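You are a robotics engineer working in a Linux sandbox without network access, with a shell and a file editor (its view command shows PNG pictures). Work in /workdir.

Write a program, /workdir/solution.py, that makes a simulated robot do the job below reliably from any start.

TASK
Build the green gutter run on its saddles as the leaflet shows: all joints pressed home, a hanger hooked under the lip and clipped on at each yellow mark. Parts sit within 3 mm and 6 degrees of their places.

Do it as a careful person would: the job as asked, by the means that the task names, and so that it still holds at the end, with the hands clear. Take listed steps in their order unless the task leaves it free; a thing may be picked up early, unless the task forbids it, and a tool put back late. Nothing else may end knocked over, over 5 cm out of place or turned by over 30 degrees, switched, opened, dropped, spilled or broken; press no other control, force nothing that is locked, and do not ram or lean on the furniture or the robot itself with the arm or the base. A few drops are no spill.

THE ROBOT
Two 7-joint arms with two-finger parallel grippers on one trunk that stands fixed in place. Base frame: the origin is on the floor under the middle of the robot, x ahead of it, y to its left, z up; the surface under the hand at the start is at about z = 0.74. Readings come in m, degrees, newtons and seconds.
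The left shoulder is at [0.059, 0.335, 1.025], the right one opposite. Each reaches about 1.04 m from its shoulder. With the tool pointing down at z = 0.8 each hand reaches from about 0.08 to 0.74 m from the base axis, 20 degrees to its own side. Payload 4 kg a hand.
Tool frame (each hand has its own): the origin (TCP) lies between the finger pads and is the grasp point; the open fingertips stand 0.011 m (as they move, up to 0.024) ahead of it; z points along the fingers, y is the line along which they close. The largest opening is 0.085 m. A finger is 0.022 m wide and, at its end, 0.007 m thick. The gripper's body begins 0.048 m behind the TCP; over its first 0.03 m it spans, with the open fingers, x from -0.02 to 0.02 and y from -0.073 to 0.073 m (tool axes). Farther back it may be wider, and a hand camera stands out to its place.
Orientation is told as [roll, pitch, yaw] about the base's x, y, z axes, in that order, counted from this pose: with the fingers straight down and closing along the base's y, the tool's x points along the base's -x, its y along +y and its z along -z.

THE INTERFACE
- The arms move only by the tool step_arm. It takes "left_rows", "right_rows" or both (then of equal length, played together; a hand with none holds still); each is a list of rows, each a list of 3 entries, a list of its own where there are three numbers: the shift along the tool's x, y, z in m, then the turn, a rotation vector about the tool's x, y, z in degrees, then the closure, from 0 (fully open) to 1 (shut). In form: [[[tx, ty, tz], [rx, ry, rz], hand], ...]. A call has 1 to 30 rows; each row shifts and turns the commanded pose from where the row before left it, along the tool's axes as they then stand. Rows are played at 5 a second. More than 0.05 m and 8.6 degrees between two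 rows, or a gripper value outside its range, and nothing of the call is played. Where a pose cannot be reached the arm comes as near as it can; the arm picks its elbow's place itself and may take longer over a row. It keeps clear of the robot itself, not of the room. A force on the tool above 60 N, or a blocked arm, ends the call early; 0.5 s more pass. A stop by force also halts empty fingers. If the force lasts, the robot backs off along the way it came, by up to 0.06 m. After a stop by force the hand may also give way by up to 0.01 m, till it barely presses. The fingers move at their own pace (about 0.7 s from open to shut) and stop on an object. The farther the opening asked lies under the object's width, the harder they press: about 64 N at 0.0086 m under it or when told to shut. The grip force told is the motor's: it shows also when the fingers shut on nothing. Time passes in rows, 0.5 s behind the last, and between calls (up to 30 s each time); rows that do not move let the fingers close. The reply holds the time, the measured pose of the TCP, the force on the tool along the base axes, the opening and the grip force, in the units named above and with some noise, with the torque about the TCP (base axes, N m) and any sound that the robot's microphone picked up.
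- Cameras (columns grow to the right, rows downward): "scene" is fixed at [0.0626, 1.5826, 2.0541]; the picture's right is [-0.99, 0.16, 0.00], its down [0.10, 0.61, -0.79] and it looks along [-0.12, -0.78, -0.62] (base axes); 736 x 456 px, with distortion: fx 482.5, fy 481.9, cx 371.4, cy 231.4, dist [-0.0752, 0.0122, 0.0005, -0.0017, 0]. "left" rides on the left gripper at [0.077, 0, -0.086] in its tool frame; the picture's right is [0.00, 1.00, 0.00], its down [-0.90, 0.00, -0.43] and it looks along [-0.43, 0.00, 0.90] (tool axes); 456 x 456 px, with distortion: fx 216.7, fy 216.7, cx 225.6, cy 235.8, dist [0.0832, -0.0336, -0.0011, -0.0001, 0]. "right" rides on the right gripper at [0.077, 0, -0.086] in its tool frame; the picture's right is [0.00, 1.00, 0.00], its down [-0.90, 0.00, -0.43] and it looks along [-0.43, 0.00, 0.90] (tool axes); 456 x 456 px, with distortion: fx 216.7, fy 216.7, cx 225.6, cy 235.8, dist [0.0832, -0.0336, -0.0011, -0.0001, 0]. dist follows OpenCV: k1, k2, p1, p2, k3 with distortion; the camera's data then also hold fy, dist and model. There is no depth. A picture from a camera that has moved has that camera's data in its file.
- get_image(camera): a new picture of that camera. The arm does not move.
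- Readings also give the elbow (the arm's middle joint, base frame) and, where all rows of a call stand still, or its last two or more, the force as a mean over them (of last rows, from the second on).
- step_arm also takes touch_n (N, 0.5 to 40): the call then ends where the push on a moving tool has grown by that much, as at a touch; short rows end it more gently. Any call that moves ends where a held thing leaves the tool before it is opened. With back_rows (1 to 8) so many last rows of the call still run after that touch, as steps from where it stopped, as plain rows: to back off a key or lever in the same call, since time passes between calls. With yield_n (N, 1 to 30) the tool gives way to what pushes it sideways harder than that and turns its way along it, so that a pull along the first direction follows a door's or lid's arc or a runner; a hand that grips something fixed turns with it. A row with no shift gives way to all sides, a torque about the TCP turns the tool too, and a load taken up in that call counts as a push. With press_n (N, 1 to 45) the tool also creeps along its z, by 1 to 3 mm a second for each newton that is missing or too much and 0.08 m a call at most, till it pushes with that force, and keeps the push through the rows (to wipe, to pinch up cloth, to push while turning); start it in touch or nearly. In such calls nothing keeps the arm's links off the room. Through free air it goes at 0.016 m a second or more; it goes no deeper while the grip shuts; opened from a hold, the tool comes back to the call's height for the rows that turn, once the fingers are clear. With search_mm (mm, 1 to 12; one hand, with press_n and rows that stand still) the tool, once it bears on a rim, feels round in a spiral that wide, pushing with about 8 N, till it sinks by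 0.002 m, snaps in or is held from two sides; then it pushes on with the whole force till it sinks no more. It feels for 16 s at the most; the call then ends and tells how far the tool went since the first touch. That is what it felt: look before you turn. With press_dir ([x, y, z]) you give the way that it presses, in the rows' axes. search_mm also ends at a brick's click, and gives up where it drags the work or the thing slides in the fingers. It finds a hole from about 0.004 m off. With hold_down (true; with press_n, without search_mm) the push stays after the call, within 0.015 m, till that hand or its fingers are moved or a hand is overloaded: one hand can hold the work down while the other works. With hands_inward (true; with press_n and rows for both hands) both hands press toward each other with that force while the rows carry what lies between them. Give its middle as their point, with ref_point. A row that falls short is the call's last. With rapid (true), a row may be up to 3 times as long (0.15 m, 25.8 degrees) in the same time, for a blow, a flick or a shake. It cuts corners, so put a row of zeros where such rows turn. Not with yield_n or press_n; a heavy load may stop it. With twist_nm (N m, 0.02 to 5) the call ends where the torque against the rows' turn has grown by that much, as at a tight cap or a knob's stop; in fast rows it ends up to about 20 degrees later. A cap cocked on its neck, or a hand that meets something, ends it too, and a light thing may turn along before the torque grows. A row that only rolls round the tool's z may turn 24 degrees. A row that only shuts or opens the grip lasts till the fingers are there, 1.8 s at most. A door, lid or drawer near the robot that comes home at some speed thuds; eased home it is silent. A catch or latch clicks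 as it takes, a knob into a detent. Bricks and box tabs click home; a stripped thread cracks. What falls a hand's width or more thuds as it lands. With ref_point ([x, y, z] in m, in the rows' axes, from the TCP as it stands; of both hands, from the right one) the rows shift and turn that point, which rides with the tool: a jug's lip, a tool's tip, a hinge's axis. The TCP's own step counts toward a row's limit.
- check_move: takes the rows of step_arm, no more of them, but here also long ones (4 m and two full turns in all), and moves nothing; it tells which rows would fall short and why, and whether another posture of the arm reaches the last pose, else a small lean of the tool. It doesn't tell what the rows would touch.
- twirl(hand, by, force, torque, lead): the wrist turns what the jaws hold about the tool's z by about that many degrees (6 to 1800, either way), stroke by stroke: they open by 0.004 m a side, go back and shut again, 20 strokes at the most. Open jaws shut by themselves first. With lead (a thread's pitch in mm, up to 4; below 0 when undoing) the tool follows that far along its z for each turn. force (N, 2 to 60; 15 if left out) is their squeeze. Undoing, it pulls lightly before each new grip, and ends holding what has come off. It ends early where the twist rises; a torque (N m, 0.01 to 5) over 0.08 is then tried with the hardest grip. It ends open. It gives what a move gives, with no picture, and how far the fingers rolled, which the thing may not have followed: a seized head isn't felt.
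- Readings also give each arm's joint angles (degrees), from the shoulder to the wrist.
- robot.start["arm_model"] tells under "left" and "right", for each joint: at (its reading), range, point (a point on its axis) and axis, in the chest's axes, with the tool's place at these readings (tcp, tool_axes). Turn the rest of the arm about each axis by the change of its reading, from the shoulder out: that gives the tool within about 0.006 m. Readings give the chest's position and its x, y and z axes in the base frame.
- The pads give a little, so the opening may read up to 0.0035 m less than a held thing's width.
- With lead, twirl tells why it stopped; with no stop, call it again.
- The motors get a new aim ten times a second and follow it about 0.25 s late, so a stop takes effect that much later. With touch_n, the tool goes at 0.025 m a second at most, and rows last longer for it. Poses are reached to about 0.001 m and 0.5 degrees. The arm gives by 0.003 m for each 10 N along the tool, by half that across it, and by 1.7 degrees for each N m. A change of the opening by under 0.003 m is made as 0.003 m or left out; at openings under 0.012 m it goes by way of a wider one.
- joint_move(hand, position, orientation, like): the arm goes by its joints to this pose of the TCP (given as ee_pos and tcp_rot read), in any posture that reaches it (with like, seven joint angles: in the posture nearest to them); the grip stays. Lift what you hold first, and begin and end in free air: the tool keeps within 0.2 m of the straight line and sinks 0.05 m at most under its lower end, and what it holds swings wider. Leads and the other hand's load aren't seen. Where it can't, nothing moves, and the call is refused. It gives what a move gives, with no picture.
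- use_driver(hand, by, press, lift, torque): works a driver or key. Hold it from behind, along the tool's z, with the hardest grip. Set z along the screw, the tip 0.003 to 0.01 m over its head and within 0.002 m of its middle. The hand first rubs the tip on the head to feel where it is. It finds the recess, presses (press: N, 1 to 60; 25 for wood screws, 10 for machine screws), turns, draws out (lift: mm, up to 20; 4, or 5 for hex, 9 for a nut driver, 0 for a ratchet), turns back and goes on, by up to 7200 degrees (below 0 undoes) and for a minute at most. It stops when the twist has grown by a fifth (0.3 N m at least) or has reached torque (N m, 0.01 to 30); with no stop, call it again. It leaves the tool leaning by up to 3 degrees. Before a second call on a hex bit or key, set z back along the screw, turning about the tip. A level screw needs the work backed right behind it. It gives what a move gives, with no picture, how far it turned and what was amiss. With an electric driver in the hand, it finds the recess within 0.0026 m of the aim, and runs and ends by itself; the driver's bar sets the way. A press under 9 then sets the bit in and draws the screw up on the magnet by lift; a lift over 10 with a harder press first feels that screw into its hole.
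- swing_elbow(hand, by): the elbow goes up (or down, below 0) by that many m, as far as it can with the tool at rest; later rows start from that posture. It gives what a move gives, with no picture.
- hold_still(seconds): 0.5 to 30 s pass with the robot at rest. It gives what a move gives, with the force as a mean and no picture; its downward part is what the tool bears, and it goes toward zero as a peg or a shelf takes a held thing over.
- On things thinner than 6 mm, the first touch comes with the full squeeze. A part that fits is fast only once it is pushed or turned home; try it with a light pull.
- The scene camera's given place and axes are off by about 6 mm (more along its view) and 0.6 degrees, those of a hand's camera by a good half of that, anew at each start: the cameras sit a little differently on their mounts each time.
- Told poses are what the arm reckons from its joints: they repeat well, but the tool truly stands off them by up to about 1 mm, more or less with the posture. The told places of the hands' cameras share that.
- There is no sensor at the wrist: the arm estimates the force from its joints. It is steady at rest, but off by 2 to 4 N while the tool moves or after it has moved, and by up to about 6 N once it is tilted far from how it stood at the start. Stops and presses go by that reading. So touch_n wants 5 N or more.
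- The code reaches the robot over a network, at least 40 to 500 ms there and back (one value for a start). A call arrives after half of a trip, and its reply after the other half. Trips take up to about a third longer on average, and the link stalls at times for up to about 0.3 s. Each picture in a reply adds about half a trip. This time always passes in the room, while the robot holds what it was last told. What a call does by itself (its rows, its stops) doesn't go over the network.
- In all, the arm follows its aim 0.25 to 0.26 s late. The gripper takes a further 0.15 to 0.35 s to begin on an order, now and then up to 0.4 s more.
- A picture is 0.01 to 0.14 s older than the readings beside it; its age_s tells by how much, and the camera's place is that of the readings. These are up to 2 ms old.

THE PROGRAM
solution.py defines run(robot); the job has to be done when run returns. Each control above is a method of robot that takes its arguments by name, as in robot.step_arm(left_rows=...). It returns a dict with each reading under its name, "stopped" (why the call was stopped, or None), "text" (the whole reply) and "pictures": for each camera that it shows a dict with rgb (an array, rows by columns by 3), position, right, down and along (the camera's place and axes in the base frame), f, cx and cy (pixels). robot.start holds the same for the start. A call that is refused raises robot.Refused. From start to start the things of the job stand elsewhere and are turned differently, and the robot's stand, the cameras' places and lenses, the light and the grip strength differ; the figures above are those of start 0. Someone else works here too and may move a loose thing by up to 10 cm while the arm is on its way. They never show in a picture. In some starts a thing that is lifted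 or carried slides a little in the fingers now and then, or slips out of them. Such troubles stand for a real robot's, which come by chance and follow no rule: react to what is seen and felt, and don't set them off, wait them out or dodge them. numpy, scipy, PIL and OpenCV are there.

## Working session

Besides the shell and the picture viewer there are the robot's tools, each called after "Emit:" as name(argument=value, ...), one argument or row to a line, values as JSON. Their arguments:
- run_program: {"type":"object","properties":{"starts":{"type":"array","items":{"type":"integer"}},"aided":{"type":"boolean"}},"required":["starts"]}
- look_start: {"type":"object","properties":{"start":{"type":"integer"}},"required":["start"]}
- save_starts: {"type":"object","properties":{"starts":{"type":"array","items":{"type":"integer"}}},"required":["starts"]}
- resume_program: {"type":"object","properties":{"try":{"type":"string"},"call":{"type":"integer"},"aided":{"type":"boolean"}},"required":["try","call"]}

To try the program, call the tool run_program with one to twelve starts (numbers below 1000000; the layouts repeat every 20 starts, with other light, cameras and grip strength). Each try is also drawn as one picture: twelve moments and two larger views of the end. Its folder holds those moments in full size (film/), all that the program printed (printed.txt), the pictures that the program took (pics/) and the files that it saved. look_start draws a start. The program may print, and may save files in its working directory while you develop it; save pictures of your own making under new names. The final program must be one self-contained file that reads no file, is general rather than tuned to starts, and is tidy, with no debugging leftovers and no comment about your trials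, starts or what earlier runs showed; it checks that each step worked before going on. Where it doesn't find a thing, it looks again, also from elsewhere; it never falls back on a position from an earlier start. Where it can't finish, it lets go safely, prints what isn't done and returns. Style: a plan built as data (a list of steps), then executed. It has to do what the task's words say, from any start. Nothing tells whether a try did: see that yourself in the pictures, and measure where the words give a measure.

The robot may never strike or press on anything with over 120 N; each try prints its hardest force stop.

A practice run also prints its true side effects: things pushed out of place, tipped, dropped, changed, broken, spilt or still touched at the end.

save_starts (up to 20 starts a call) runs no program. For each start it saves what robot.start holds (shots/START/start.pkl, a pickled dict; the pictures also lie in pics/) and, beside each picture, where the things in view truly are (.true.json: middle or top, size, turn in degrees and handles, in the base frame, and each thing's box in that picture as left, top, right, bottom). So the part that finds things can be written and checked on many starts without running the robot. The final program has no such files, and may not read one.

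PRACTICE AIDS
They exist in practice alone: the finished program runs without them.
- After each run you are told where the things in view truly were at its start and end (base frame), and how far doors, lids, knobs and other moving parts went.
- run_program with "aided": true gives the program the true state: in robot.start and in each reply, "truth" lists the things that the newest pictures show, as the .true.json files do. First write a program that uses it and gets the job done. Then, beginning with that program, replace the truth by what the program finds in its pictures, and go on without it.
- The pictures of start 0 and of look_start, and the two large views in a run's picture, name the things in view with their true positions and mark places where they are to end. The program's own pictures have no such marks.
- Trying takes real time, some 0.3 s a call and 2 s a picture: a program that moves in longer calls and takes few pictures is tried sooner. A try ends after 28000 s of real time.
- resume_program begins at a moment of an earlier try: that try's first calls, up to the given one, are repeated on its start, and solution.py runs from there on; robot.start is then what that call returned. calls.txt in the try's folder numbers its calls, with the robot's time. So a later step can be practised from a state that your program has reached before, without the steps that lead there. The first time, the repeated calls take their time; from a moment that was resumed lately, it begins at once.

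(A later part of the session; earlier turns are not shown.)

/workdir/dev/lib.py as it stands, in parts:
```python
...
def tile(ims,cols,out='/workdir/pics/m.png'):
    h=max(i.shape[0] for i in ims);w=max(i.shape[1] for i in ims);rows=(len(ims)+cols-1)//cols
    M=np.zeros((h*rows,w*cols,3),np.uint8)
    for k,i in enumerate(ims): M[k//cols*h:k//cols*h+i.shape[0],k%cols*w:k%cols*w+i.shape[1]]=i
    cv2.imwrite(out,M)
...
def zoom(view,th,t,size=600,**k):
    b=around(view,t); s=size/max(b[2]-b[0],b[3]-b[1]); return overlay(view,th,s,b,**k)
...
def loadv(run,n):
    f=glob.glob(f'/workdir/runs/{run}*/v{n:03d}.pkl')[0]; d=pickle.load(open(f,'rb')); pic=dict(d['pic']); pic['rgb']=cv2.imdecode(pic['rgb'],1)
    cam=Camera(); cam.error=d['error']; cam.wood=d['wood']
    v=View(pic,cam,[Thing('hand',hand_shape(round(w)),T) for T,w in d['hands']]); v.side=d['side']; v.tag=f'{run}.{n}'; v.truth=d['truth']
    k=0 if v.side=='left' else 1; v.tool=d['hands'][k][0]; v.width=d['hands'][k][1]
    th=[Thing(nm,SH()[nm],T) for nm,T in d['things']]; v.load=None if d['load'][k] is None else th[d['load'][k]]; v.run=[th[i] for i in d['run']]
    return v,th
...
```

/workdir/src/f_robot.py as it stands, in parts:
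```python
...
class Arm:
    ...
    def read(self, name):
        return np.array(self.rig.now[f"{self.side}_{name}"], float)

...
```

```bash
cd /workdir && cat src/j_steps.py; cat dev/hooks.py; cat dev/lib.py; cat dev/lg.sh
```

```text
# ---------------------------------------------------------------- the steps

SIDE = 19.5  # from the TCP to the flat side of the open gripper
SADDLE = -238.0  # the near face of the short gutter's first saddle
HARDEST = 50.0
HOOKING = [(-30, 110, 30), (-36, 64, 30), (-47, 63.5, 30), (-52, 65, 30), (-56.5, 67, 22), (-59, 67.5, 15), (-58, 67.5, 8),
           (-55, 67, 4), (-54, 67, 0)]  # the way of a hanger's heel: x, z and tilt


def hanger_place(y, x, z, tilt):
    """A hanger whose heel, the foot of its hook, is at this place, with its back end raised by the tilt."""
    return at(x, y, z) @ turn("y", -tilt) @ at(58.5, 0, -6)


class Job(Handling):

    # ---- pressing

    def along(self, arm, by):
        """The arm's aim, shifted along the run."""
        return at(*(by * self.long.T[:3, 1])) @ arm.aim

    def end_post(self, arm, yaw, end, gap):
        """Where the side of an open gripper stands square before an end of the run."""
        return self.long.T @ at(8, end + arm.sign * (SIDE + gap), -5) @ down(yaw)

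    def stand_by(self, arm, yaw, end):
        arm.jaws(OPEN)
        self.travel(arm, at(z=125) @ self.end_post(arm, yaw, end, 9))
        self.track_run([self.rig.look(arm)])
        post = self.end_post(arm, yaw, end, 9)
        arm.go(at(z=125) @ post, at(z=30) @ post, speed=100)
        if arm.go(post, touch_n=14, may_stop=True):
            raise Trouble("something is in the way at the gutter's end")
        arm.tare()
        self.posted.append(arm)

    def hold(self, arm, frame, grips):
        """Takes hold of the run with the first of these grips that the hand can reach."""
        room = Room(self.things)
        grip = next((grip for grip in grips if arm.reaches(at(z=60) @ frame @ grip.tool)
                     and self.fits(room, frame @ grip.tool, grip, 14)), None)
        if grip is None:
            raise Trouble(f"the {arm.side} hand finds no hold on the run")
        tool = inv(self.long.T) @ frame @ grip.tool
        arm.jaws(OPEN)
        self.travel(arm, self.above(self.long.T @ tool))
        self.track_run([self.rig.look(arm)])
        arm.jaws(grip.opening)
        arm.settle(self.long.T @ tool @ at(z=-48), speed=80)
        if arm.go(self.long.T @ tool, touch_n=14, may_stop=True):
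            raise Trouble("the fingers met something at the run")
        arm.jaws(0)
        arm.tare()
        self.posted.append(arm)

    def squeeze(self, share=1.0):
        """Both hands press toward each other, harder and harder, until a joint snaps.

        With a share under 1, the right hand takes only that much of the push and a saddle the rest."""
        span = self.left.T[1, 3] - self.right.T[1, 3]
        for want in np.arange(5, HARDEST + 12, 4.0).clip(None, HARDEST):
            if self.rig.snaps or self.left.T[1, 3] - self.right.T[1, 3] < span - 22:
                break
            pushes = vec(*(arm.sign * arm.force @ self.long.T[:3, 1] for arm in self.rig.arms))
            steps = (0.7 * (want * vec(1, share) - (pushes if share < 1 else pushes.mean()))).clip(-3, 4)
            if self.rig.go({arm: [self.along(arm, -arm.sign * step)] for arm, step in zip(self.rig.arms, steps)},
                           speed=15, pause=2, may_stop=True):
                break
        self.rig.go({arm: [arm.T] for arm in self.rig.arms}, speed=40, pause=2, may_stop=True)
        return self.rig.snaps > 0

    def press_down(self, arm, most, step=4.0):
        """Presses straight down until a snap or this force."""
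        for _ in range(int(45 / step)):
            if self.rig.snaps or arm.force[2] > most or arm.go(at(z=-step) @ arm.aim, speed=25, may_stop=True):
                break
        arm.go(arm.T, speed=40, may_stop=True)
        return self.rig.snaps > 0

    def join(self, part):
        part.T = self.long.T @ part.seat
        self.run.append(part)

    def lies_at(self, part, place, within):
        return part.T is not None and part.shape.gap(part.T, self.long.T @ place) < within

    # ---- the leaflet's steps

    def put_joiner(self, joiner):
        left, right = self.rig.arms
        self.take([joiner], [right], [joiner.seat])
        self.stand_by(left, 90, DIMS[0])
        self.bring(right, at(0, -38, -0.7) @ joiner.seat)
        left.go(self.end_post(left, 90, DIMS[0], 0), speed=20)
        self.slide_on(right, at(z=-0.7) @ joiner.seat)
        slide = SADDLE + DIMS[2] + 4 - (inv(self.board.T) @ self.long.T @ joiner.seat)[1, 3]
        self.rig.go({arm: [self.along(arm, slide)] for arm in self.rig.arms}, speed=30, pause=2)
        if not self.squeeze(0.53):
            raise Trouble("the joiner does not snap")
        self.join(joiner)
        right.load, right.trail, left.trail = None, [], []
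        self.rig.go({left: [self.end_post(left, 90, DIMS[0], 9)], right: [self.tool_for(right, joiner.seat)]}, speed=30)
        self.let_go(right)
        self.raise_hands()

    def slide_on(self, arm, place):
        """Slides the held part along the run into its place."""
        arm.go(self.tool_for(arm, place), speed=20, pause=2)
        if abs(arm.force @ self.long.T[:3, 1]) > 12 or not self.lies_at(arm.load, place, 7):
            raise Trouble(f"the {arm.load.name} catches on the way in")

    def put_short(self, short):
        left, right = self.rig.arms
        if not self.lies_at(short, at(y=-4) @ short.seat, 6):
            self.take([short], [right], [short.seat])
            self.stand_by(left, 90, DIMS[0])
            self.bring(right, at(0, -38, 1.5) @ short.seat)
            left.go(self.end_post(left, 90, DIMS[0], 0), speed=20)
            self.slide_on(right, at(0, -2, 0.5) @ short.seat)
            self.let_go(right)
            self.withdraw(right)
        else:
            self.stand_by(left, 90, DIMS[0])
            left.go(self.end_post(left, 90, DIMS[0], 0), speed=20)
        end = (inv(self.long.T) @ short.T)[1, 3] - DIMS[1]
        self.stand_by(right, 270, end)
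        right.go(self.end_post(right, 270, end, 0), speed=20)
        if not self.squeeze():
            raise Trouble("the short gutter does not snap")
        self.join(short)
        self.rig.go({arm: [self.along(arm, arm.sign * 10)] for arm in self.rig.arms}, speed=30)
        self.raise_hands()

    def read_marks(self):
        for lean, y in ((-35, 0), (-25, 0), (-35, -160), (-35, 160)):
            arm = self.left if y > 0 else self.right
            self.travel(arm, self.viewpoint(arm, apply(self.long.T, (40, y - 257 * (y == 0), 0)), (0, lean, 180), 220))
            views = [self.rig.look(arm)]
            self.track_run(views)
            for gutter in (self.long, self.named("short gutter")):
                for mark in yellow_marks(gutter, views, self.without(gutter)):
                    mark += (inv(self.long.T) @ gutter.T)[1, 3]
                    if all(abs(mark - known) > 20 for known in self.marks):
                        self.marks = sorted([*self.marks, mark])
            if len(self.marks) == 3:
                return
        raise Trouble("the three yellow marks are not found")

    def put_hanger(self, number):
        y = self.marks[number]
        way = [hanger_place(y, *point) for point in HOOKING]
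        hangers = [part for part in self.loose if part.name == "hanger"]
        arm = self.take([part for part in hangers if part.last_seen is not None][:1] or hangers, self.rig.arms, [way[0], way[-1]])
        hanger = arm.load
        hanger.seat = hanger_place(y, -55, 67.5, 0)
        self.bring(arm, way[0])
        arm.go(self.tool_for(arm, way[1]), speed=60)
        self.aim_at(arm, way[1])
        arm.go(*(self.tool_for(arm, place) for place in way[2:4]), speed=20, pause=0)
        self.sight(arm)
        arm.go(*(self.tool_for(arm, place) for place in way[3:6]), speed=20, spin=10, pause=0)
        self.sight(arm)
        if np.linalg.norm(arm.force) > 12:
            raise Trouble("the hanger's hook does not go under the lip")
        arm.go(*(self.tool_for(arm, place) for place in way[5:]), speed=20, spin=10, pause=0)
        self.press_down(arm, 30, 5)
        self.sight(arm)
        if not self.lies_at(hanger, hanger.seat, 5):
            raise Trouble("the hanger does not clip on")
        self.let_go(arm)
        self.join(hanger)
        self.withdraw(arm)

    def lower_into(self, arm, heights):
        """Lowers the held part, by sight, through these heights over its seat and on till it is borne."""
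        part = arm.load
        self.travel(arm, self.tool_for(arm, at(z=heights[0]) @ part.seat))
        for height in heights[1:]:
            self.aim_at(arm, at(z=height) @ part.seat)
        arm.go(self.tool_for(arm, part.seat), touch_n=9, may_stop=True)
        arm.go(arm.T, speed=20)
        self.sight(arm)
        if not self.lies_at(part, part.seat, 13):
            raise Trouble(f"the {part.name} does not go in")

    def put_outlet(self, outlet):
        if not self.lies_at(outlet, outlet.seat, 8):
            arm = self.take([outlet], self.rig.arms, [outlet.seat])
            self.lower_into(arm, (125, 90, 36))
            self.let_go(arm, 66)
            outlet.T = self.long.T @ outlet.seat
            arm.go(outlet.T @ at(z=70) @ down(180), speed=60)
        else:
            arm = min(self.rig.arms, key=lambda arm: arm.stretch(outlet.T @ down(180)))
            self.travel(arm, outlet.T @ at(z=150) @ down(180))
        arm.jaws(44)
        arm.go(outlet.T @ at(z=65) @ down(180), speed=60)
        arm.tare()
        arm.go(outlet.T @ at(z=33 + fingertip(44)) @ down(180), speed=25)
        if not self.press_down(arm, HARDEST):
            outlet.lose()
            raise Trouble("the outlet does not snap")
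        self.join(outlet)
        self.withdraw(arm, 100)

    def put_strainer(self, strainer):
        arm = self.take([strainer], self.rig.arms, [strainer.seat])
        self.lower_into(arm, (115, 70, 28))
        if not self.lies_at(strainer, strainer.seat, 5):
            raise Trouble("the strainer does not go home")
        self.let_go(arm, 68)
        self.join(strainer)
        self.withdraw(arm)
        arm.jaws(0)  # TEST
        arm.go(strainer.T @ at(z=75.5 + 24.5 + 8) @ down(180), speed=40); arm.tare()  # TEST
        self.press_down(arm, 42, 4); self.withdraw(arm)  # TEST

    def put_cap(self, cap):
        """The cap comes in low and is lifted till it bears the gutter's end: that sets its height, however it sits in the fingers."""
        arm, other = self.rig.arms if cap.name == "left cap" else self.rig.arms[::-1]
        self.take([cap], [arm], [cap.seat])
        if arm is self.left:
            end = self.named("short gutter").seat[1, 3] - DIMS[1]
            self.stand_by(other, 90, end)
            other.go(self.end_post(other, 90, end, 0), speed=20)
        else:
            self.hold(other, self.named("left cap").T, self.named("left cap").grips)
        self.bring(arm, at(0, arm.sign * 24, -2) @ cap.seat)
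        self.slide_on(arm, at(0, arm.sign * 2, -2) @ cap.seat)
        for lift in (3, 7, 11):
            arm.go(self.tool_for(arm, at(0, arm.sign, lift) @ cap.seat), speed=10)
            if self.squeeze():
                break
        else:
            raise Trouble(f"the {cap.name} does not snap")
        self.join(cap)
        arm.load, arm.trail, other.trail = None, [], []
        arm.go(at(z=1 - lift) @ arm.aim, speed=10)
        self.let_go(arm)
        if arm is self.left:
            other.go(self.along(other, -10), speed=30)
        else:
            other.jaws(20)
        self.raise_hands()

    def centre_run(self, within=1.5):
        """Sets the run back where the long gutter lay at first, with a hand on the back wall near each end."""
        for _ in range(4):
            self.inspect()
            home = self.board.T @ self.home
            if max(part.shape.gap(part.T, home @ inv(self.long.T) @ part.T) for part in self.run) < within:
                return
            far = (-310, -220) if self.named("short gutter") in self.run else ()
            self.hold(self.left, self.long.T, wall_grips((70, 140, 0, -30)))
            self.hold(self.right, self.long.T, wall_grips((*far, -115, -130)))
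            goals = {arm: home @ inv(self.long.T) @ arm.T for arm in self.rig.arms}
            if self.long.T[2, 3] > home[2, 3] + 1:
                self.rig.go({arm: [at(z=8) @ arm.aim, at(z=12) @ T] for arm, T in goals.items()}, speed=15, spin=10)
            for _ in range(2):
                for arm in goals:
                    arm.aim = arm.T
                self.rig.go({arm: [T] for arm, T in goals.items()}, speed=15, spin=10, pause=2)
            self.rig.go({arm: [arm.T] for arm in goals}, speed=15)
            self.place_run(home)
            for arm in goals:
                arm.jaws(18)
            for arm in goals:
                self.withdraw(arm)
                arm.jaws(OPEN)
            self.posted = []
        raise Trouble("the run does not come to lie in its place")

    def recover(self):
        """Backs both hands out, lays down what they hold, and sees to it that the run lies on its saddles."""
        for arm in sorted(self.rig.arms, key=lambda arm: bool(arm.load)):
            if not arm.load and arm.width < 10:
                arm.jaws(18)
            arm.retrace()
        self.raise_hands()
        for arm in self.rig.arms:
            if arm.load:
                self.put_down(arm)
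            arm.jaws(OPEN)
        if self.home is not None:
            self.centre_run(8)


@dataclass
class Step:
    what: str
    action: Callable
    part: str = None  # the part that it puts on the run
    number: int = None  # which hanger

    def done(self, job):
        return sum(part.name == self.part for part in job.run) > (self.number or 0)

    def carry_out(self, job):
        arguments = [] if self.part is None else [job.named(self.part) if self.number is None else self.number]
        self.action(job, *arguments)


def plan():
    return [Step("find the board and the parts", Job.survey),
            Step("press the joiner onto the long gutter", Job.put_joiner, "joiner"),
            Step("press the short gutter into the joiner", Job.put_short, "short gutter"),
            Step("find the yellow marks", Job.read_marks),
            *(Step(f"hook and clip on hanger {number + 1}", Job.put_hanger, "hanger", number) for number in range(3)),
            Step("press the outlet into its hole", Job.put_outlet, "outlet"),
            Step("set the strainer into the outlet", Job.put_strainer, "strainer"),
            Step("press on the left cap", Job.put_cap, "left cap"),
            Step("press on the right cap", Job.put_cap, "right cap"),
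            Step("set the run in its place on the saddles", Job.centre_run)]


def run(robot):
    job, steps = Job(robot), plan()
    for number, step in enumerate(steps):
        job.rig.snaps = 0
        for attempt in range(3):
            try:
                if attempt:
                    job.recover()
                if not step.done(job):
                    step.carry_out(job)
                break
            except Trouble as trouble:
                print(f"{step.what}: {trouble}")
        else:
            print("not done:", "; ".join(step.what for step in steps[number:]))
            return


# ================= DEV HOOKS
import pickle,time,os,traceback
np.set_printoptions(suppress=True,precision=1,linewidth=200)
_log=open('log.txt','w',buffering=1)
def log(*a): print(*a,file=_log)
class D: n=0; job=None; truth=None; pic=0; G=np.zeros(3); t0=time.time(); depth=0
_NAMES={'long gutter':'long','short gutter':'short','left cap':'left-hand','right cap':'right-hand'}
def _truth(t):
    if not D.truth or t.name=='board': return ''
    c=[u for u in D.truth if _NAMES.get(t.name,t.name) in u['name']]
    if not c: return ''
    p=apply(t.T,t.shape.cloud); m=t.middle; u=min(c,key=lambda u:np.linalg.norm(np.array(u['centre'])*1000-m))
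    return f"err{m-np.array(u['centre'])*1000} y{u.get('yaw')} t{u.get('tilt')}"
def _pose(t): return f"{t.name} {t.middle-D.G} {Rot.from_matrix(t.T[:3,:3]).as_euler('xyz',degrees=True)}"
_call=Rig.call
def call(self,control,**k):
    r=_call(self,control,**k); D.n+=1; l=self.now
    s=' '.join(x for x in l['text'].split('\n') if x.startswith('heard') or 'reach' in x)
    out=f"#{D.n} [{l['clock']:.0f}]"
    for a in self.arms:
        if f'{a.side}_rows' in k or k.get('hand')==a.side:
            st=stance(a.T); out+=f" {a.side[0].upper()}{st[:3]-D.G}{st[3:]} F{a.force.round().astype(int)} w{a.width:.1f} d{apart(a.T,a.aim)[0]:.1f}"
    log(out,(r or '')[:90],s[:70]); return r
Rig.call=call
def look(self,arm):
    r=self.robot.get_image(camera=arm.side); D.n+=1; D.truth=r.get('truth'); pic=r['pictures'][arm.side]
    v=View(pic,arm.camera,[a.hand for a in self.arms]); v.n=D.n; j=D.job
    pickle.dump(dict(pic={k:(cv2.imencode('.png',x)[1] if k=='rgb' else x) for k,x in pic.items()},side=arm.side,truth=D.truth,hands=[(a.T,a.width) for a in self.arms],error=arm.camera.error,wood=arm.camera.wood,
        things=[(t.name,t.T) for t in j.things],load=[j.things.index(a.load) if a.load in j.things else None for a in self.arms],run=[j.things.index(t) for t in j.run if t in j.things]),open(f'v{D.n:03d}.pkl','wb'))
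    log(f"#{D.n} look {arm.side}"); return v
Rig.look=look
def _wrapfit(f,name):
    def g(things,*a,**k):
        D.depth+=1; before=things[0].T
        try: r=f(things,*a,**k)
        finally: D.depth-=1
        if not D.depth:
            t=things[0]; mv='' if before is None else f"moved{t.middle-apply(before,t.shape.middle)}"
            log(f"     {name} {r:.2f} n{getattr(fit0,'n',0) or getattr(globals()['fit'],'n',0)} {getattr(globals()['best_fit'],'all','') if name=='best' else ''} {_pose(t)} {mv} {_truth(t)}")
        return r
    return g
fit0=fit; fit=_wrapfit(fit,'fit'); best_fit=_wrapfit(best_fit,'best')
_init=Bench.__init__
def init(self,robot): D.job=self; _init(self,robot)
Bench.__init__=init
def _wrapstep(cls,name):
    f=getattr(cls,name)
    def g(self,*a,**k):
        log(f"--- {name} {[getattr(x,'name',getattr(x,'side',x)) for x in a if not isinstance(x,(list,tuple,np.ndarray))]} real {time.time()-D.t0:.0f}")
        try: r=f(self,*a,**k)
        except Exception as e:
            log('!!!',name,type(e).__name__,e if isinstance(e,Trouble) else traceback.format_exc()); raise
        if name=='find_board': D.G=np.r_[np.round(self.long.T[:2,3]/10)*10,788]
        if name in('survey','read_marks'): log('marks',np.array(self.marks),'level',self.level,[a.camera.error for a in self.rig.arms])
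        return r
    setattr(cls,name,g)
for _n in dir(Job):
    if _n.startswith('put_') or _n in STEPS_LOGGED: _wrapstep(Job,_n)

_follow=Likeness.follow
def follow(self,view,part,tool):
    r=_follow(self,view,part,tool); log(f"     follow {r:.2f} {Likeness.info[0]} {_pose(part)} {_truth(part)}"); return r
Likeness.follow=follow
import glob,pickle,time,sys,os
os.chdir('/workdir')
for _f in sorted(glob.glob('/workdir/src/[a-y]_*.py')): exec(compile(open(_f).read(),_f,'exec'),globals())
np.set_printoptions(suppress=True,precision=2,linewidth=170)
def truth(T,name): return [t for t in T if name in t['name']]
def tile(ims,cols,out='/workdir/pics/m.png'):
    h=max(i.shape[0] for i in ims);w=max(i.shape[1] for i in ims);rows=(len(ims)+cols-1)//cols
    M=np.zeros((h*rows,w*cols,3),np.uint8)
    for k,i in enumerate(ims): M[k//cols*h:k//cols*h+i.shape[0],k%cols*w:k%cols*w+i.shape[1]]=i
    cv2.imwrite(out,M)
import functools
hand_shape=functools.lru_cache(None)(hand_shape)
def shapes(): return dict(long=gutter_shape(DIMS[0],HOLE),short=gutter_shape(DIMS[1]),joiner=joiner_shape(),lcap=cap_shape(-1),rcap=cap_shape(1),hanger=hanger_shape(),outlet=outlet_shape(),strainer=strainer_shape(),board=board_shape())
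def true_things(T,S):
    out=[]
    for t in T:
        n=t['name']; c=np.array(t['centre'])*1000; yaw=t.get('yaw',0)
        if 'long' in n: out.append(Thing('long',S['long'],pose(c)@turn('z',yaw+90)@at(0,0,-45)))
        elif 'short' in n: out.append(Thing('short',S['short'],pose(c)@turn('z',yaw)@at(0,0,-45)))
        elif 'joiner' in n: out.append(Thing('joiner',S['joiner'],pose(c)@turn('z',yaw)@at(0,0,-43)))
        elif 'left-hand' in n: out.append(Thing('lcap',S['lcap'],pose(c)@at(0,7,-43)))
        elif 'right-hand' in n: out.append(Thing('rcap',S['rcap'],pose(c)@at(0,-7,-43)))
        elif 'hanger' in n: out.append(Thing('hanger',S['hanger'],pose(c)@turn('z',yaw+90)@at(0,0,-21)))
        elif 'outlet' in n: out.append(Thing('outlet',S['outlet'],pose(c)@at(0,0,-16.5)))
        elif 'strainer' in n: out.append(Thing('strainer',S['strainer'],pose(c)@at(0,0,-37.5)))
    return out
def handthings(hands): return [Thing('hand',hand_shape(round(w)),pose(p,R)) for p,R,w in hands]
def load_survey(f,S):
    d=pickle.load(open(f,'rb')); G=d['G']; cf=f.replace('.pkl','_cal.pkl')
    cams=pickle.load(open(cf,'rb')) if os.path.exists(cf) else {}
    views=[]; out={}
    for side in ('left','right'):
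        cam=Camera(); vs=[View(v['pic'],cam,handthings(v['hands'])) for v in d['views'] if v['side']==side]
        if side in cams: cam.error,z=cams[side]
        else:
            xs,ys=np.meshgrid(np.arange(-245,105.),np.arange(-545,345.),indexing='ij'); grid=np.stack([xs+G[0],ys+G[1],0*xs],-1)
            z=calibrate(cam,vs[1:],grid,752.)
        out[side]=(cam.error,z); cam.level=z
        for i,v in enumerate(vs): v.side=side; v.tag=f'{side[0]}{i}'
        views+=vs
    pickle.dump(out,open(cf,'wb'))
    T=list(d['start'])
    for v in d['views']:
        for t in v['truth'] or []:
            if not any(t['name']==u['name'] and t['centre']==u['centre'] for u in T): T.append(t)
    th=true_things(T,S); th.append(Thing('board',S['board'],at(round(G[0]/10)*10,G[1],788)))
    return views,th,G
PAL=np.array([(60,140,200),(0,160,0),(130,110,110),(255,200,200),(255,0,255),(255,255,255),(0,0,0),(0,255,255),(0,0,160),(70,70,70)],np.uint8)
def render(view,things,step=1):
    u,v=np.meshgrid(np.arange(0,456,step),np.arange(0,456,step)); rays=view.rays(np.stack([u,v],-1))*100
    st=np.concatenate([cast(view.T[:3,3],r,things+view.near)[0] for r in np.array_split(rays,20)])
    return st.reshape(u.shape)
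def overlay(view,things,s=2,box=None,match=False,only=None,gain=1.0,edges=()):
    x0,y0,x1,y1=box or (0,0,456,456)
    im=cv2.resize((255*(view.rgb[y0:y1,x0:x1,::-1]/255)**(1/gain)).astype(np.uint8),None,fx=s,fy=s,interpolation=cv2.INTER_CUBIC)
    def dot(uv,c,r=1):
        for p in uv: cv2.circle(im,tuple(np.round(((p-(x0,y0)+0.5)*s-0.5)*8).astype(int)),int(r*8),c,-1,cv2.LINE_AA,3)
    for t in things:
        if only and t.name not in only: continue
        o=Outline(view,t,[x for x in things if x is not t])
        if not len(o.points): continue
        p=view.pixels(o.points)
        if match:
            uv,c=o.match(np.eye(4),2); ok=(c>0.4)&(np.linalg.norm(uv-p,axis=1)<1); dot(p[ok],(0,255,255),0.6); dot(p[~ok],(0,0,255),0.6)
        else: dot(p,(0,0,255),0.6)
    for t in edges: dot(view.pixels(apply(t.T,t.shape.edge)).clip(-50,500),(255,255,0),0.5)
    cv2.putText(im,getattr(view,'tag',''),(4,16),0,0.55,(0,255,255),1)
    return im
def load_close(f,views,side=None):
    d=pickle.load(open(f,'rb')); p=np.array(d['pic']['position'])*1000
    r=d.get('read',{})
    if side is None:
        side=min(('left','right'),key=lambda s:np.linalg.norm(np.array(r[s+'_ee_pos'])*1000-p)) if 'left_ee_pos' in r else None
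    v=View(d['pic'],next(v.camera for v in views if v.side==(side or 'left'))); v.side=side; v.tag=f.split('/')[-1][:-4]; v.truth=d.get('truth')
    E=np.eye(4); E[:3,:3]=np.array([[0,1,0],[-0.9026,0,-0.4305],[-0.4305,0,0.9026]]).T; E[:3,3]=(77,0,-86)
    v.tool=v.told@inv(E); v.near=[Thing('hand',hand_shape(85),v.tool)]
    return v
def around(view,t,pad=12):
    uv=view.pixels(apply(t.T,t.shape.cloud)); a=(uv.min(0)-pad).clip(0,456).astype(int); b=(uv.max(0)+pad).clip(0,456).astype(int); return (a[0],a[1],b[0],b[1])
def zoom(view,th,t,size=600,**k):
    b=around(view,t); s=size/max(b[2]-b[0],b[3]-b[1]); return overlay(view,th,s,b,**k)
SIDE4=dict(h_s0='left',h_s1='left',h_top='left',j_top='right',j_y90='right',j_y90b='right',l_end='right',l_end2='left',l_top='left',lc_top='left',o_s1='left',o_s2='left',rc_in='right',rc_in2='right',rc_out='right',rc_top='right',s_end0='right',s_end1='right',sad_top='right',w_s='left',w_top='left')

# ---- v-files of runs
_SH={}
def SH():
    if not _SH:
        s=shapes(); _SH.update({'board':s['board'],'long gutter':s['long'],'short gutter':s['short'],'joiner':s['joiner'],'hanger':s['hanger'],'outlet':s['outlet'],'strainer':s['strainer'],'left cap':s['lcap'],'right cap':s['rcap']})
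    return _SH
def loadv(run,n):
    f=glob.glob(f'/workdir/runs/{run}*/v{n:03d}.pkl')[0]; d=pickle.load(open(f,'rb')); pic=dict(d['pic']); pic['rgb']=cv2.imdecode(pic['rgb'],1)
    cam=Camera(); cam.error=d['error']; cam.wood=d['wood']
    v=View(pic,cam,[Thing('hand',hand_shape(round(w)),T) for T,w in d['hands']]); v.side=d['side']; v.tag=f'{run}.{n}'; v.truth=d['truth']
    k=0 if v.side=='left' else 1; v.tool=d['hands'][k][0]; v.width=d['hands'][k][1]
    th=[Thing(nm,SH()[nm],T) for nm,T in d['things']]; v.load=None if d['load'][k] is None else th[d['load'][k]]; v.run=[th[i] for i in d['run']]
    return v,th
def tr(v,t):
    N={'long gutter':'long','short gutter':'short','left cap':'left-hand','right cap':'right-hand'}
    c=[u for u in v.truth or [] if N.get(t.name,t.name) in u['name']]
    return min(c,key=lambda u:np.linalg.norm(np.array(u['centre'])*1000-t.middle)) if c else None
#!/bin/bash
# lg.sh RUN_start from to : compact log by call number
f=$(ls -d /workdir/runs/$1*|head -1)/log.txt
awk -v a=$2 -v b=$3 '/^#/{n=substr($1,2)+0} n>=a&&n<=b' $f | grep -v " look " | sed -E 's/\[ +/[/g; s/ +/ /g; s/ \]/]/g; s/long gutter/run/' | cut -c1-${4:-200}
```

```bash
cd /workdir && dev/lg.sh 049_start21 316 470 210; cat build.sh
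```

```text
#316 [556] R[-69.5 -505.5 158.6][15. 0. 270.] F[0 2 0] w84.7 d0.8 
#318 [561] R[-137.1 -419.5 166.1][0.1 -10. 179.9] F[0 1 -2] w84.7 d0.3 
#320 [566] L[-140.9 351.3 249.8][-0.1 0.1 180.1] F[0 0 0] w85.2 d1.2 
#321 [570] R[-69.6 -333.9 158.9][-15.2 0. 90.] F[1 1 0] w84.7 d0.6 
 fit 0.62 n264 run [4. -3.9 44.4] [0. 0. 0.] moved[0.1 0.6 -0.] err[1. -0.9 -0.6] y-90.0 t0
 best 0.72 n293 [0.7, 0.3, 0.11, 0.72] right cap [3.9 -465. 9.7] [-0.8 -0. -0.8] err[1.9 0. -2.3] y0.0 t90
#323 [577] R[3.9 -470.2 78.7][-1. -19.9 179.5] F[2 0 -2] w84.7 d0.8 
 fit 0.24 n73 right cap [2.4 -464.3 9.7] [-0.8 -0.1 1.6] moved[-1.4 0.7 -0.] err[0.4 0.7 -2.3] y0.0 t90
--- seek ['right cap'] real 687
#325 [582] R[3.3 -551.2 159.][15.2 -0.1 270.1] F[0 2 -2] w84.7 d0.9 
#327 [586] R[-63.7 -464.7 165.9][-0.3 -10. 179.9] F[2 0 -2] w84.7 d0.6 
#329 [590] R[4.1 -379.4 159.5][-15. 0.1 89.9] F[1 2 -2] w84.7 d0.4 
 fit 0.84 n295 run [4.5 -4.3 44.4] [0. 0. 0.1] moved[0.5 -0.4 -0.] err[1.5 -1.3 -0.6] y-90.0 t0
 best 0.45 n329 [0.14, 0.45, 0.09, 0.17, 0.06, 0.05, 0.06, 0.09] right cap [2.3 -464.5 10.5] [-0.8 0. 0.2] err[0.3 0.5 -1.5] y0.0 t90
#331 [598] R[0.9 -469.1 79.6][-0.4 -19.9 180.4] F[2 0 -3] w84.7 d1.1 
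 fit 0.28 n113 right cap [2.1 -465. 10.5] [-0.8 0. -0.6] moved[-0.2 -0.5 -0.] err[0.1 0. -1.5] y0.0 t90
--- seek ['right cap'] real 705
#333 [603] R[2.1 -550.4 159.][15. -0.2 269.9] F[0 2 -1] w84.7 d0.5 
#335 [607] R[-65.7 -464.3 166.3][0. -10. 180.1] F[1 1 -3] w84.7 d0.5 
#337 [611] R[2.6 -378.8 158.8][-15. 0.1 90.1] F[-1 1 0] w84.7 d0.5 
 fit 0.85 n291 run [4.6 -4.2 44.4] [0. 0. 0.] moved[0. 0. 0.] err[1.6 -1.2 -0.6] y-90.0 t0
 best 0.45 n360 [0.43, 0.24, 0.17, 0.44, 0.16, 0.45, 0.1, 0.08] right cap [2.4 -464.4 10.5] [-0.8 -0.1 0.1] err[0.4 0.6 -1.5] y0.0 t90
 best 0.46 n292 [0.14, 0.1, 0.11, 0.28, 0.46, 0.14, 0.11, 0.13] right cap [2.3 -465.4 10.7] [-2.4 -0.3 0.2] moved[-0. -1.1 0.2] err[0.3 -0.4 -1.3] y0.0 t90
#339 [622] R[1. -469.4 80.5][-2.5 -20.2 180.4] F[2 1 -2] w84.7 d1.1 
 fit 0.30 n114 right cap [2.3 -465.7 10.7] [-2.4 -0.3 0.1] moved[-0. -0.3 -0.] err[0.3 -0.7 -1.3] y0.0 t90
--- seek ['right cap'] real 728
#341 [627] R[3.1 -550.5 159.3][15.3 0.1 270.3] F[2 2 0] w84.7 d0.9 
#343 [632] R[-65.6 -465.2 165.7][-0.2 -9.9 180.] F[3 1 -3] w84.7 d0.4 
#345 [636] R[1.7 -380.3 158.9][-15.1 -0. 90.1] F[-1 1 -3] w84.7 d0.8 
 fit 0.85 n291 run [4.8 -4.3 44.4] [0. 0. 0.] moved[0.2 -0.1 0.] err[1.8 -1.3 -0.6] y-90.0 t0
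 best 0.45 n340 [0.14, 0.45, 0.09, 0.13, 0.06, 0.05, 0.05, 0.07] right cap [2.2 -464.5 10.4] [-0.8 0. 0.1] err[0.2 0.5 -1.6] y0.0 t90
#347 [644] R[1.7 -469.5 79.3][-0.8 -19.9 180.] F[1 3 -2] w84.7 d0.6 
 fit 0.25 n128 right cap [2. -464.2 10.4] [-0.7 0. 0.4] moved[-0.2 0.3 0.] err[0. 0.8 -1.6] y0.0 t90
--- seek ['right cap'] real 746
#349 [648] R[2.7 -549.9 159.2][15.1 -0.3 270.] F[1 1 -3] w84.7 d0.5 
#351 [652] R[-66.3 -464.7 166.6][-0. -10. 180.3] F[1 0 -3] w84.7 d0.8 
#353 [657] R[2.3 -378.9 158.1][-15.1 0.1 90.] F[0 1 0] w84.7 d1.1 
 fit 0.81 n293 run [4.8 -4.4 44.4] [0. 0. 0.] moved[0. -0.1 0.] err[1.8 -1.4 -0.6] y-90.0 t0
 best 0.43 n343 [0.17, 0.43, 0.09, 0.11, 0.05, 0.05, 0.07, 0.06] right cap [2.2 -464.4 10.5] [-0.8 -0. 0.2] err[0.2 0.6 -1.5] y0.0 t90
 best 0.44 n201 [0.15, 0.11, 0.11, 0.12, 0.2, 0.44, 0.14, 0.09] right cap [2.4 -465.4 10.3] [-2.3 -0.2 0.2] moved[0.1 -1. -0.2] err[0.4 -0.4 -1.7] y0.0 t90
#355 [667] R[1.6 -468.6 79.8][-1.9 -20.1 180.6] F[1 0 -1] w84.7 d0.1 
 fit 0.29 n113 right cap [2.4 -465.8 10.3] [-2.3 -0.2 0.2] moved[0. -0.4 -0.] err[0.4 -0.8 -1.7] y0.0 t90
--- seek ['right cap'] real 769
#357 [672] R[1.6 -550.5 159.7][15.1 -0.2 269.6] F[-1 2 0] w84.7 d1.0 
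#359 [676] R[-65.9 -466.1 165.3][-0.4 -10.1 180.] F[2 1 -2] w84.7 d0.9 
#361 [680] R[1.8 -378.9 159.3][-14.7 -0. 90.4] F[0 1 0] w84.7 d1.2 
 fit 0.82 n290 run [4.8 -4.2 44.4] [0. 0. -0.] moved[-0. 0.2 0.] err[1.8 -1.2 -0.6] y-90.0 t0
 best 0.51 n358 [0.14, 0.51, 0.1, 0.51, 0.06, 0.05, 0.06, 0.05] right cap [1.9 -464.7 10.5] [-0.9 0.1 0.] err[-0.1 0.3 -1.5] y0.0 t90
#363 [688] R[1.8 -469.7 80.1][-0.8 -19.7 180.] F[0 0 -3] w84.7 d0.3 
 fit 0.26 n132 right cap [2.3 -464.4 10.5] [-0.9 0.1 0.2] moved[0.4 0.3 0.] err[0.3 0.6 -1.5] y0.0 t90
--- seek ['right cap'] real 788
#365 [692] R[2. -550.3 159.2][14.7 -0. 270.3] F[0 1 -1] w84.7 d0.1 
#367 [697] R[-66.4 -465.2 166.6][0.3 -10. 179.8] F[1 -1 -2] w84.7 d0.8 
#369 [701] R[1.7 -378.4 158.6][-15.2 -0.1 90.2] F[1 0 -1] w84.7 d1.0 
 fit 0.84 n291 run [4.9 -4.6 44.4] [0. 0. -0.] moved[0.1 -0.4 0.] err[1.9 -1.6 -0.6] y-90.0 t0
 best 0.43 n359 [0.13, 0.43, 0.09, 0.14, 0.18, 0.42, 0.07, 0.05] right cap [2.2 -464.2 10.5] [-0.7 0.1 -0.1] err[0.2 0.8 -1.5] y0.0 t90
 best 0.48 n312 [0.17, 0.45, 0.09, 0.15, 0.25, 0.44, 0.19, 0.48] right cap [2.4 -465.5 9.9] [-2.3 -0.1 0.2] moved[0.2 -1.2 -0.7] err[0.4 -0.5 -2.1] y0.0 t90
#371 [710] R[0.8 -468.6 79.7][-2.2 -20. 180.6] F[2 0 -1] w84.7 d1.0 
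 fit 0.25 n112 right cap [2.5 -465.7 9.9] [-2.3 -0.1 0.3] moved[0.1 -0.2 -0.] err[0.5 -0.7 -2.1] y0.0 t90
--- seek ['right cap'] real 810
#373 [715] R[2.3 -551.6 158.6][14.9 -0.2 270.] F[0 1 -1] w84.7 d0.9 
#375 [719] R[-65.6 -465.4 166.6][-0.1 -10.1 180.1] F[1 0 -3] w84.7 d0.7 
#377 [723] R[2.8 -380. 159.3][-14.9 0.3 90.] F[-1 2 -2] w84.7 d0.4 
 fit 0.81 n291 run [5. -4.1 44.4] [0. 0. -0.] moved[0. 0.5 -0.] err[2. -1.1 -0.6] y-90.0 t0
 best 0.46 n295 [0.14, 0.46, 0.09, 0.16, 0.07, 0.05, 0.05, 0.07] right cap [2.1 -464.4 10.5] [-0.8 0.1 0.] err[0.1 0.6 -1.5] y0.0 t90
#379 [730] R[1.4 -468.9 80.2][-0.7 -20.1 180.2] F[3 0 -3] w84.7 d0.6 
 fit 0.25 n112 right cap [2.1 -464.6 10.5] [-0.8 0.1 0.6] moved[-0. -0.2 -0.] err[0.1 0.4 -1.5] y0.0 t90
--- seek ['right cap'] real 828
#381 [735] R[2.6 -550.6 159.3][15.2 0. 270.1] F[1 0 -2] w84.7 d0.9 
#383 [739] R[-66.1 -464.2 165.7][0.1 -9.9 179.8] F[2 1 -2] w84.7 d0.3 
#385 [744] R[2.1 -378.7 158.9][-15.2 -0. 90.1] F[1 1 -2] w84.7 d0.3 
 fit 0.83 n291 run [5.1 -4.6 44.4] [0. 0. -0.] moved[0.2 -0.5 0.] err[2.1 -1.6 -0.6] y-90.0 t0
 best 0.44 n364 [0.17, 0.44, 0.42, 0.24, 0.24, 0.43, 0.09, 0.08] right cap [2.2 -464.3 10.5] [-0.8 0.1 -0.] err[0.2 0.7 -1.5] y0.0 t90
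 best 0.45 n316 [0.1, 0.15, 0.14, 0.11, 0.08, 0.1, 0.28, 0.45] right cap [1.4 -465.3 10.6] [-2.3 2.2 -0.] moved[-0.9 -1. 0.] err[-0.6 -0.3 -1.4] y0.0 t90
#387 [753] R[3.1 -468.6 79.9][-2.2 -17.8 180.3] F[2 0 -2] w84.7 d0.5 
 fit 0.25 n111 right cap [0.7 -465.8 10.6] [-2.3 2.2 0.2] moved[-0.7 -0.5 -0.] err[-1.3 -0.8 -1.4] y0.0 t90
!!! take Trouble the right cap cannot be taken
!!! put_cap Trouble the right cap cannot be taken
--- recover [] real 852
#389 [754] L[-140.8 349.3 251.3][-0.1 0.1 180.] F[2 1 0] w85.2 d1.4 
#390 [755] R[3.2 -468.8 80.1][-2.2 -17.9 180.3] F[2 0 -2] w84.7 d0.1 
#391 [756] L[-140.8 349.3 251.2][-0.1 0.1 180.] F[1 3 -1] w85.2 d0.1 R[3.1 -468.6 139.2][-2.2 -17.9 180.3] F[1 2 -3] w84.7 d0.6 
--- centre_run [8] real 854
--- inspect [] real 854
#392 [759] L[-115.9 150.6 167.][0.1 -25.2 180.1] F[0 2 0] w85.2 d1.3 R[-115.1 -199.8 167.4][-0.3 -25.2 179.9] F[1 -1 -3] w84.7 d0.7 
#395 [762] L[-33.1 60.9 199.1][0.4 -0.3 180.1] F[1 1 0] w85.2 d1.7 R[-32.7 -339.8 200.6][0.2 -0.1 179.9] F[-1 2 -2] w84.7 d0.3 
 fit 0.98 n925 board [-69.1 -100.9 -19.8] [0. -0. 0.1] moved[0.8 -1.1 -0.] 
 fit 0.72 n989 run [4.2 -3.6 44.4] [0. -0. 0.1] moved[2.2 1. -0.] err[1.2 -0.6 -0.6] y-90.0 t0
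--- put_cap ['right cap'] real 862
--- take [] real 862
--- seek ['right cap'] real 862
#398 [767] R[2.3 -551.1 158.7][15.2 -0.1 270.2] F[-1 1 -2] w84.7 d1.1 
#400 [771] R[-67. -465. 166.4][-0.3 -9.9 179.8] F[1 0 -3] w84.7 d0.6 
#402 [776] R[1.2 -379.9 159.5][-14.6 -0.1 90.2] F[-1 2 -2] w84.7 d0.4 
 fit 0.79 n289 run [4.4 -4.5 44.4] [0. -0. 0.1] moved[0.2 -0.9 0.] err[1.4 -1.5 -0.6] y-90.0 t0
 best 0.44 n346 [0.12, 0.44, 0.08, 0.1, 0.06, 0.05, 0.06, 0.06] right cap [2.1 -464.5 10.4] [-0.8 0.1 0.2] err[0.1 0.5 -1.6] y0.0 t90
 best 0.14 n259 [0.06, 0.08, 0.09, 0.1, 0.14, 0.07, 0.07, 0.04] right cap [-28.8 -464.6 6.3] [-13.7 -72.9 11.6] moved[-30.9 -0.1 -4.1] err[-30.8 0.4 -5.7] y0.0 t90
#404 [785] L[-69.9 164.4 158.3][15.5 -0.1 270.] F[0 2 1] w85.2 d1.4 
#406 [789] L[-136.5 249.1 165.4][-0.2 -10.1 180.2] F[1 1 0] w85.2 d0.9 
#408 [793] L[-68.6 335.1 158.9][-14.9 0. 89.9] F[0 1 1] w85.2 d0.6 
 fit 0.51 n306 run [4.3 -4.4 44.4] [0. -0. 0.1] moved[-0.1 0. 0.] err[1.3 -1.4 -0.6] y-90.0 t0
 best 0.06 n38 [0.01, 0.01, 0.02, 0.01, 0.02, 0.02, 0.02, 0.06] right cap [48.5 131.3 10.8] [-0. 0. -26.8] err[46.5 596.3 -1.2] y0.0 t90
 best 0.19 n29 [0.03, 0.04, 0.06, 0.19, 0.12, 0.09, 0.16, 0.14] right cap [34.8 139.8 39.3] [-32.7 47.5 -37.1] moved[-13.7 8.5 28.5] err[32.8 604.8 27.3] y0.0 t90
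#410 [804] L[-69.2 -56.8 160.2][14.9 0.1 269.9] F[0 2 -1] w85.2 d1.2 
#412 [808] L[-137. 29.8 165.9][-0.1 -10.4 180.1] F[0 0 0] w85.2 d0.5 
#414 [812] L[-68.4 114.6 159.4][-15. 0.1 90.] F[2 1 1] w85.2 d0.5 
 fit 0.66 n491 run [4. -3.9 44.4] [0. -0. 0.1] moved[-0.2 0.6 -0.] err[1. -0.9 -0.6] y-90.0 t0
 best 0.06 n55 [0.02, 0.02, 0.02, 0.02, 0.02, 0.03, 0.06, 0.02] right cap [104.8 11.5 10.8] [0. -0. 86.4] err[102.8 476.5 -1.2] y0.0 t90
 best 0.02 n158 [0.01, 0.01, 0.01, 0.01, 0.01, 0.01, 0.02, 0.01] right cap [63.1 1.1 56.7] [-105.9 -55.9 -90.6] moved[-41.7 -10.4 45.9] err[61.1 466.1 44.7] y0.0 t90
#416 [823] R[-69. -286.2 159.1][15. -0.2 269.8] F[1 1 -2] w84.7 d0.7 
#418 [827] R[-136.8 -200.5 165.5][-0.4 -9.8 180.1] F[2 1 -3] w84.7 d0.5 
#420 [832] L[-140.7 349.4 249.7][-0.1 0. 179.9] F[2 1 -1] w85.2 d0.7 
#421 [836] R[-68.9 -115.8 159.9][-15. -0.2 90.2] F[0 1 -3] w84.7 d1.0 
 fit 0.57 n505 run [4.2 -3.6 44.4] [0. -0. 0.1] moved[0.1 0.3 -0.] err[1.2 -0.6 -0.6] y-90.0 t0
 best 0.03 n45 [0.02, 0.02, 0.02, 0.02, 0.03, 0.02, 0.02, 0.02] right cap [111.2 -333.3 10.8] [0. 0. 92.3] err[109.2 131.7 -1.2] y0.0 t90
 best 0.23 n50 [0.02, 0.03, 0.17, 0.03, 0.03, 0.08, 0.16, 0.23] right cap [16.2 -385.4 87.1] [-38.7 -5.4 4.] moved[-95. -52.1 76.3] err[14.2 79.6 75.1] y0.0 t90
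#423 [847] R[-68.4 -505.8 158.2][15.1 0. 269.8] F[1 3 -3] w84.7 d1.1 
#425 [851] R[-136.5 -420.5 165.7][0.1 -10.2 180.3] F[1 0 -3] w84.7 d0.4 
#427 [855] R[-67.7 -334.7 158.9][-15. 0.4 90.] F[1 1 -1] w84.7 d0.7 
 fit 0.60 n299 run [4.1 -3.6 44.4] [0. -0. 0.1] moved[-0.1 0. -0.] err[1.1 -0.6 -0.6] y-90.0 t0
 best 0.73 n279 [0.27, 0.73] right cap [3.5 -465. 9.8] [-0.8 -0. -0.7] err[1.5 0. -2.2] y0.0 t90
#429 [861] R[2.7 -469.9 79.5][-1.2 -20.2 179.3] F[1 1 -2] w84.7 d0.3 
 fit 0.25 n97 right cap [2.5 -464.3 9.8] [-0.8 -0. 0.3] moved[-1. 0.7 -0.] err[0.5 0.7 -2.2] y0.0 t90
--- seek ['right cap'] real 959
#431 [866] R[4. -551.7 160.1][15.3 -0.1 270.3] F[0 1 -3] w84.7 d1.6 
#433 [870] R[-64.7 -464.9 165.1][-0.1 -9.9 179.8] F[0 2 -2] w84.7 d0.8 
#435 [874] R[3.6 -378.8 158.9][-15.1 0.1 90.] F[0 1 -2] w84.7 d0.8 
 fit 0.84 n292 run [4.4 -4.3 44.4] [0. -0. 0.1] moved[0.3 -0.8 0.] err[1.4 -1.3 -0.6] y-90.0 t0
 best 0.39 n356 [0.14, 0.39, 0.08, 0.14, 0.06, 0.05, 0.07, 0.05] right cap [2.1 -464.5 10.5] [-0.7 0. 0.1] err[0.1 0.5 -1.5] y0.0 t90
 best 0.29 n285 [0.2, 0.15, 0.11, 0.07, 0.12, 0.11, 0.1, 0.29] right cap [-6. -464.9 17.1] [-2.6 17.1 -0.] moved[-8.2 -0.4 6.6] err[-8. 0.1 5.1] y0.0 t90
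#437 [884] L[-69. 163.5 159.][15.2 0.3 270.1] F[1 2 1] w85.2 d0.4 
#439 [888] L[-136.4 249.4 165.7][-0.1 -10.1 180.1] F[1 0 0] w85.2 d0.8 
#441 [892] L[-69.2 335. 159.3][-14.8 -0.2 89.9] F[2 -1 1] w85.2 d0.3 
 fit 0.50 n308 run [4.2 -4.2 44.4] [0. -0. 0.1] moved[-0.2 0.1 -0.] err[1.2 -1.2 -0.6] y-90.0 t0
 best 0.02 n281 [0.01, 0.01, 0.01, 0.02, 0.01, 0.0, 0.01, 0.01] right cap [110.8 180.3 10.8] [-0. -0. -88.8] err[108.8 645.3 -1.2] y0.0 t90
 best 0.24 n69 [0.24, 0.09, 0.09, 0.04, 0.16, 0.14, 0.08, 0.03] right cap [61.6 119.2 46.9] [123. -52.3 -4.4] moved[-49.2 -61.1 36.2] err[59.6 584.2 34.9] y0.0 t90
#443 [904] L[-68.3 -57. 159.9][14.9 0.2 270.] F[0 1 0] w85.2 d1.1 
#445 [908] L[-137. 29.9 165.9][-0.1 -10.3 180.1] F[0 0 1] w85.2 d0.6 
#447 [912] L[-68.6 114.8 159.][-14.9 0.2 90.1] F[0 1 0] w85.2 d0.3 
 fit 0.67 n494 run [4. -3.9 44.4] [0. -0. 0.1] moved[-0.2 0.4 -0.] err[1. -0.9 -0.6] y-90.0 t0
 best 0.03 n72 [0.02, 0.03, 0.02, 0.03, 0.02, 0.02, 0.02, 0.02] right cap [103.4 47.3 10.8] [0. 0. -95.] err[101.4 512.3 -1.2] y0.0 t90
 best 0.02 n142 [0.02, 0.01, 0.01, 0.01, 0.02, 0.02, 0.01, 0.01] right cap [50.3 -19.9 51.6] [-178.7 -42.9 -8.5] moved[-53.1 -67.3 40.8] err[48.3 445.1 39.6] y0.0 t90
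#449 [923] R[-69.6 -287.1 159.1][15. -0.3 270.2] F[2 0 -3] w84.7 d1.5 
#451 [927] R[-135.5 -200.6 166.5][-0.1 -9.7 179.8] F[1 0 -4] w84.7 d1.2 
#453 [932] L[-138.5 349.4 250.1][-0. -0.2 179.9] F[2 -1 -1] w85.2 d1.6 
#454 [936] R[-69.9 -115.3 159.2][-14.6 -0.4 90.4] F[0 1 -1] w84.7 d1.5 
 fit 0.49 n382 run [4.1 -3.7 44.4] [0. -0. 0.] moved[0.2 0.2 0.] err[1.1 -0.7 -0.6] y-90.0 t0
 best 0.03 n76 [0.03, 0.02, 0.02, 0.03, 0.03, 0.02, 0.02, 0.02] right cap [104.4 -301.5 10.8] [0. 0. -92.9] err[102.4 163.5 -1.2] y0.0 t90
 best 0.40 n79 [0.02, 0.04, 0.4, 0.21, 0.14, 0.03, 0.09, 0.07] right cap [17.4 -387.6 91.2] [44.4 0.5 -179.3] moved[-87.1 -86.2 80.4] err[15.4 77.4 79.2] y0.0 t90
#456 [947] R[-69.2 -506. 161.][14.9 0.1 269.7] F[0 2 -2] w84.7 d2.1 
#458 [951] R[-136.5 -421.1 165.8][0. -10.2 180.1] F[1 0 -2] w84.7 d0.5 
#460 [955] R[-68.2 -334.6 158.5][-15.4 0.1 90.1] F[0 1 -2] w84.7 d0.9 
 fit 0.63 n290 run [4.1 -3.6 44.4] [0. -0. 0.] moved[-0. 0.1 -0.] err[1.1 -0.6 -0.6] y-90.0 t0
 best 0.72 n280 [0.26, 0.72] right cap [3.5 -464.6 10.1] [-0.7 0.1 -0.8] err[1.5 0.4 -1.9] y0.0 t90
#462 [962] R[1.8 -470. 78.9][-0.7 -19.9 179.1] F[0 2 -3] w84.7 d1.4 
 fit 0.22 n69 right cap [2.4 -464.4 10.1] [-0.7 0.1 1.6] moved[-1.1 0.2 -0.] err[0.4 0.6 -1.9] y0.0 t90
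--- seek ['right cap'] real 1056
#464 [966] R[3.8 -550.6 159.9][14.8 0. 270.] F[0 1 -2] w84.7 d0.9 
#466 [970] R[-64.2 -464.1 165.7][0.3 -10.1 180.] F[1 1 -2] w84.7 d0.7 
#468 [975] R[4.1 -379.3 158.4][-15.4 0.2 89.8] F[1 0 -3] w84.7 d1.0 
 fit 0.86 n292 run [4.4 -4.2 44.4] [0. -0. 0.1] moved[0.3 -0.6 -0.] err[1.4 -1.2 -0.6] y-90.0 t0
 best 0.47 n341 [0.14, 0.46, 0.09, 0.47, 0.06, 0.05, 0.08, 0.05] right cap [1.8 -464.7 10.4] [-0.8 0.1 0.2] err[-0.2 0.3 -1.6] y0.0 t90
#470 [982] R[0.6 -469.4 80.][-0.5 -19.8 180.3] F[1 0 -5] w84.7 d0.9 
#!/bin/bash
cd /workdir
if [ "$1" = final ]; then cat src/[a-y]_*.py > solution.py
else (cat src/[a-y]_*.py; echo "STEPS_LOGGED='survey find_board read_marks centre_run take seek squeeze press_down relay recover put_down free_up hold inspect'.split()"; cat dev/hooks.py; [ -n "$1" ] && cat $1) > solution.py; fi
python3 -m py_compile solution.py
```

```bash
cd /workdir && cat > dev/t8.py <<'E'
exec(open('/workdir/dev/lib.py').read())
ims=[]
for n in (324,326,328,330):
    v,th=loadv('049_start21',n)
    c=[t for t in th if t.name=='right cap']
    if not c:
        th.append(cap); 
    else: cap=c[0]
    ims.append(zoom(v,th,cap,size=560,match=True,only=['right cap']))
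tile(ims,2)
E
python3 dev/t8.py; grep -n "snap\|--- put_\|!!!" runs/049_start21*/log.txt | cut -c1-200 | head -60
```

```text
40:--- put_joiner ['joiner'] real 101
81:#54 [135] L[ 10.6 130.   -5.3][-0.4 -0.5 89.9] F[ 0 16 -3] w85.2 d11.8 R[ -63.1 -219.8   91.2][ -0.1   0.1 270.1] F[ -2 -13   2] w1.9 d6.0  heard: snap
86:--- put_short ['short gutter'] real 194
126:#91 [194] L[  8.2 173.   -4.3][-0.7  0.  90. ] F[ 0 27  1] w85.2 d20.6 R[  11.9 -365.9   -5.7][  0.4  -0.3 270.4] F[ -5 -30   2] w85.2 d20.2  heard: snap
135:--- put_hanger [0] real 270
178:--- put_hanger [1] real 323
221:--- put_hanger [2] real 374
270:--- put_outlet ['outlet'] real 422
313:#217 [363] L[27.  20.4 25. ][ -0.   -0.6 179.9] F[-5  1 20] w52.3 d9.9  heard: snap
316:--- put_strainer ['strainer'] real 464
368:--- put_cap ['left cap'] real 523
398:#282 [454] L[ 18.7 158.   73.3][  0.7 -20.  180.4] F[-1 19 -1] w2.9 d14.0 R[  13.2 -369.3   -6. ][ 0.5  0.1 90.4] F[ -2 -20   0] w85.2 d14.4  heard: snap
404:--- put_cap ['right cap'] real 586
560:!!! take Trouble the right cap cannot be taken
561:!!! put_cap Trouble the right cap cannot be taken
576:--- put_cap ['right cap'] real 862
885:!!! take Trouble the right cap cannot be taken
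886:!!! put_cap Trouble the right cap cannot be taken
901:--- put_cap ['right cap'] real 1437
925:!!! hold Trouble the left hand finds no hold on the run
926:!!! put_cap Trouble the left hand finds no hold on the run
```

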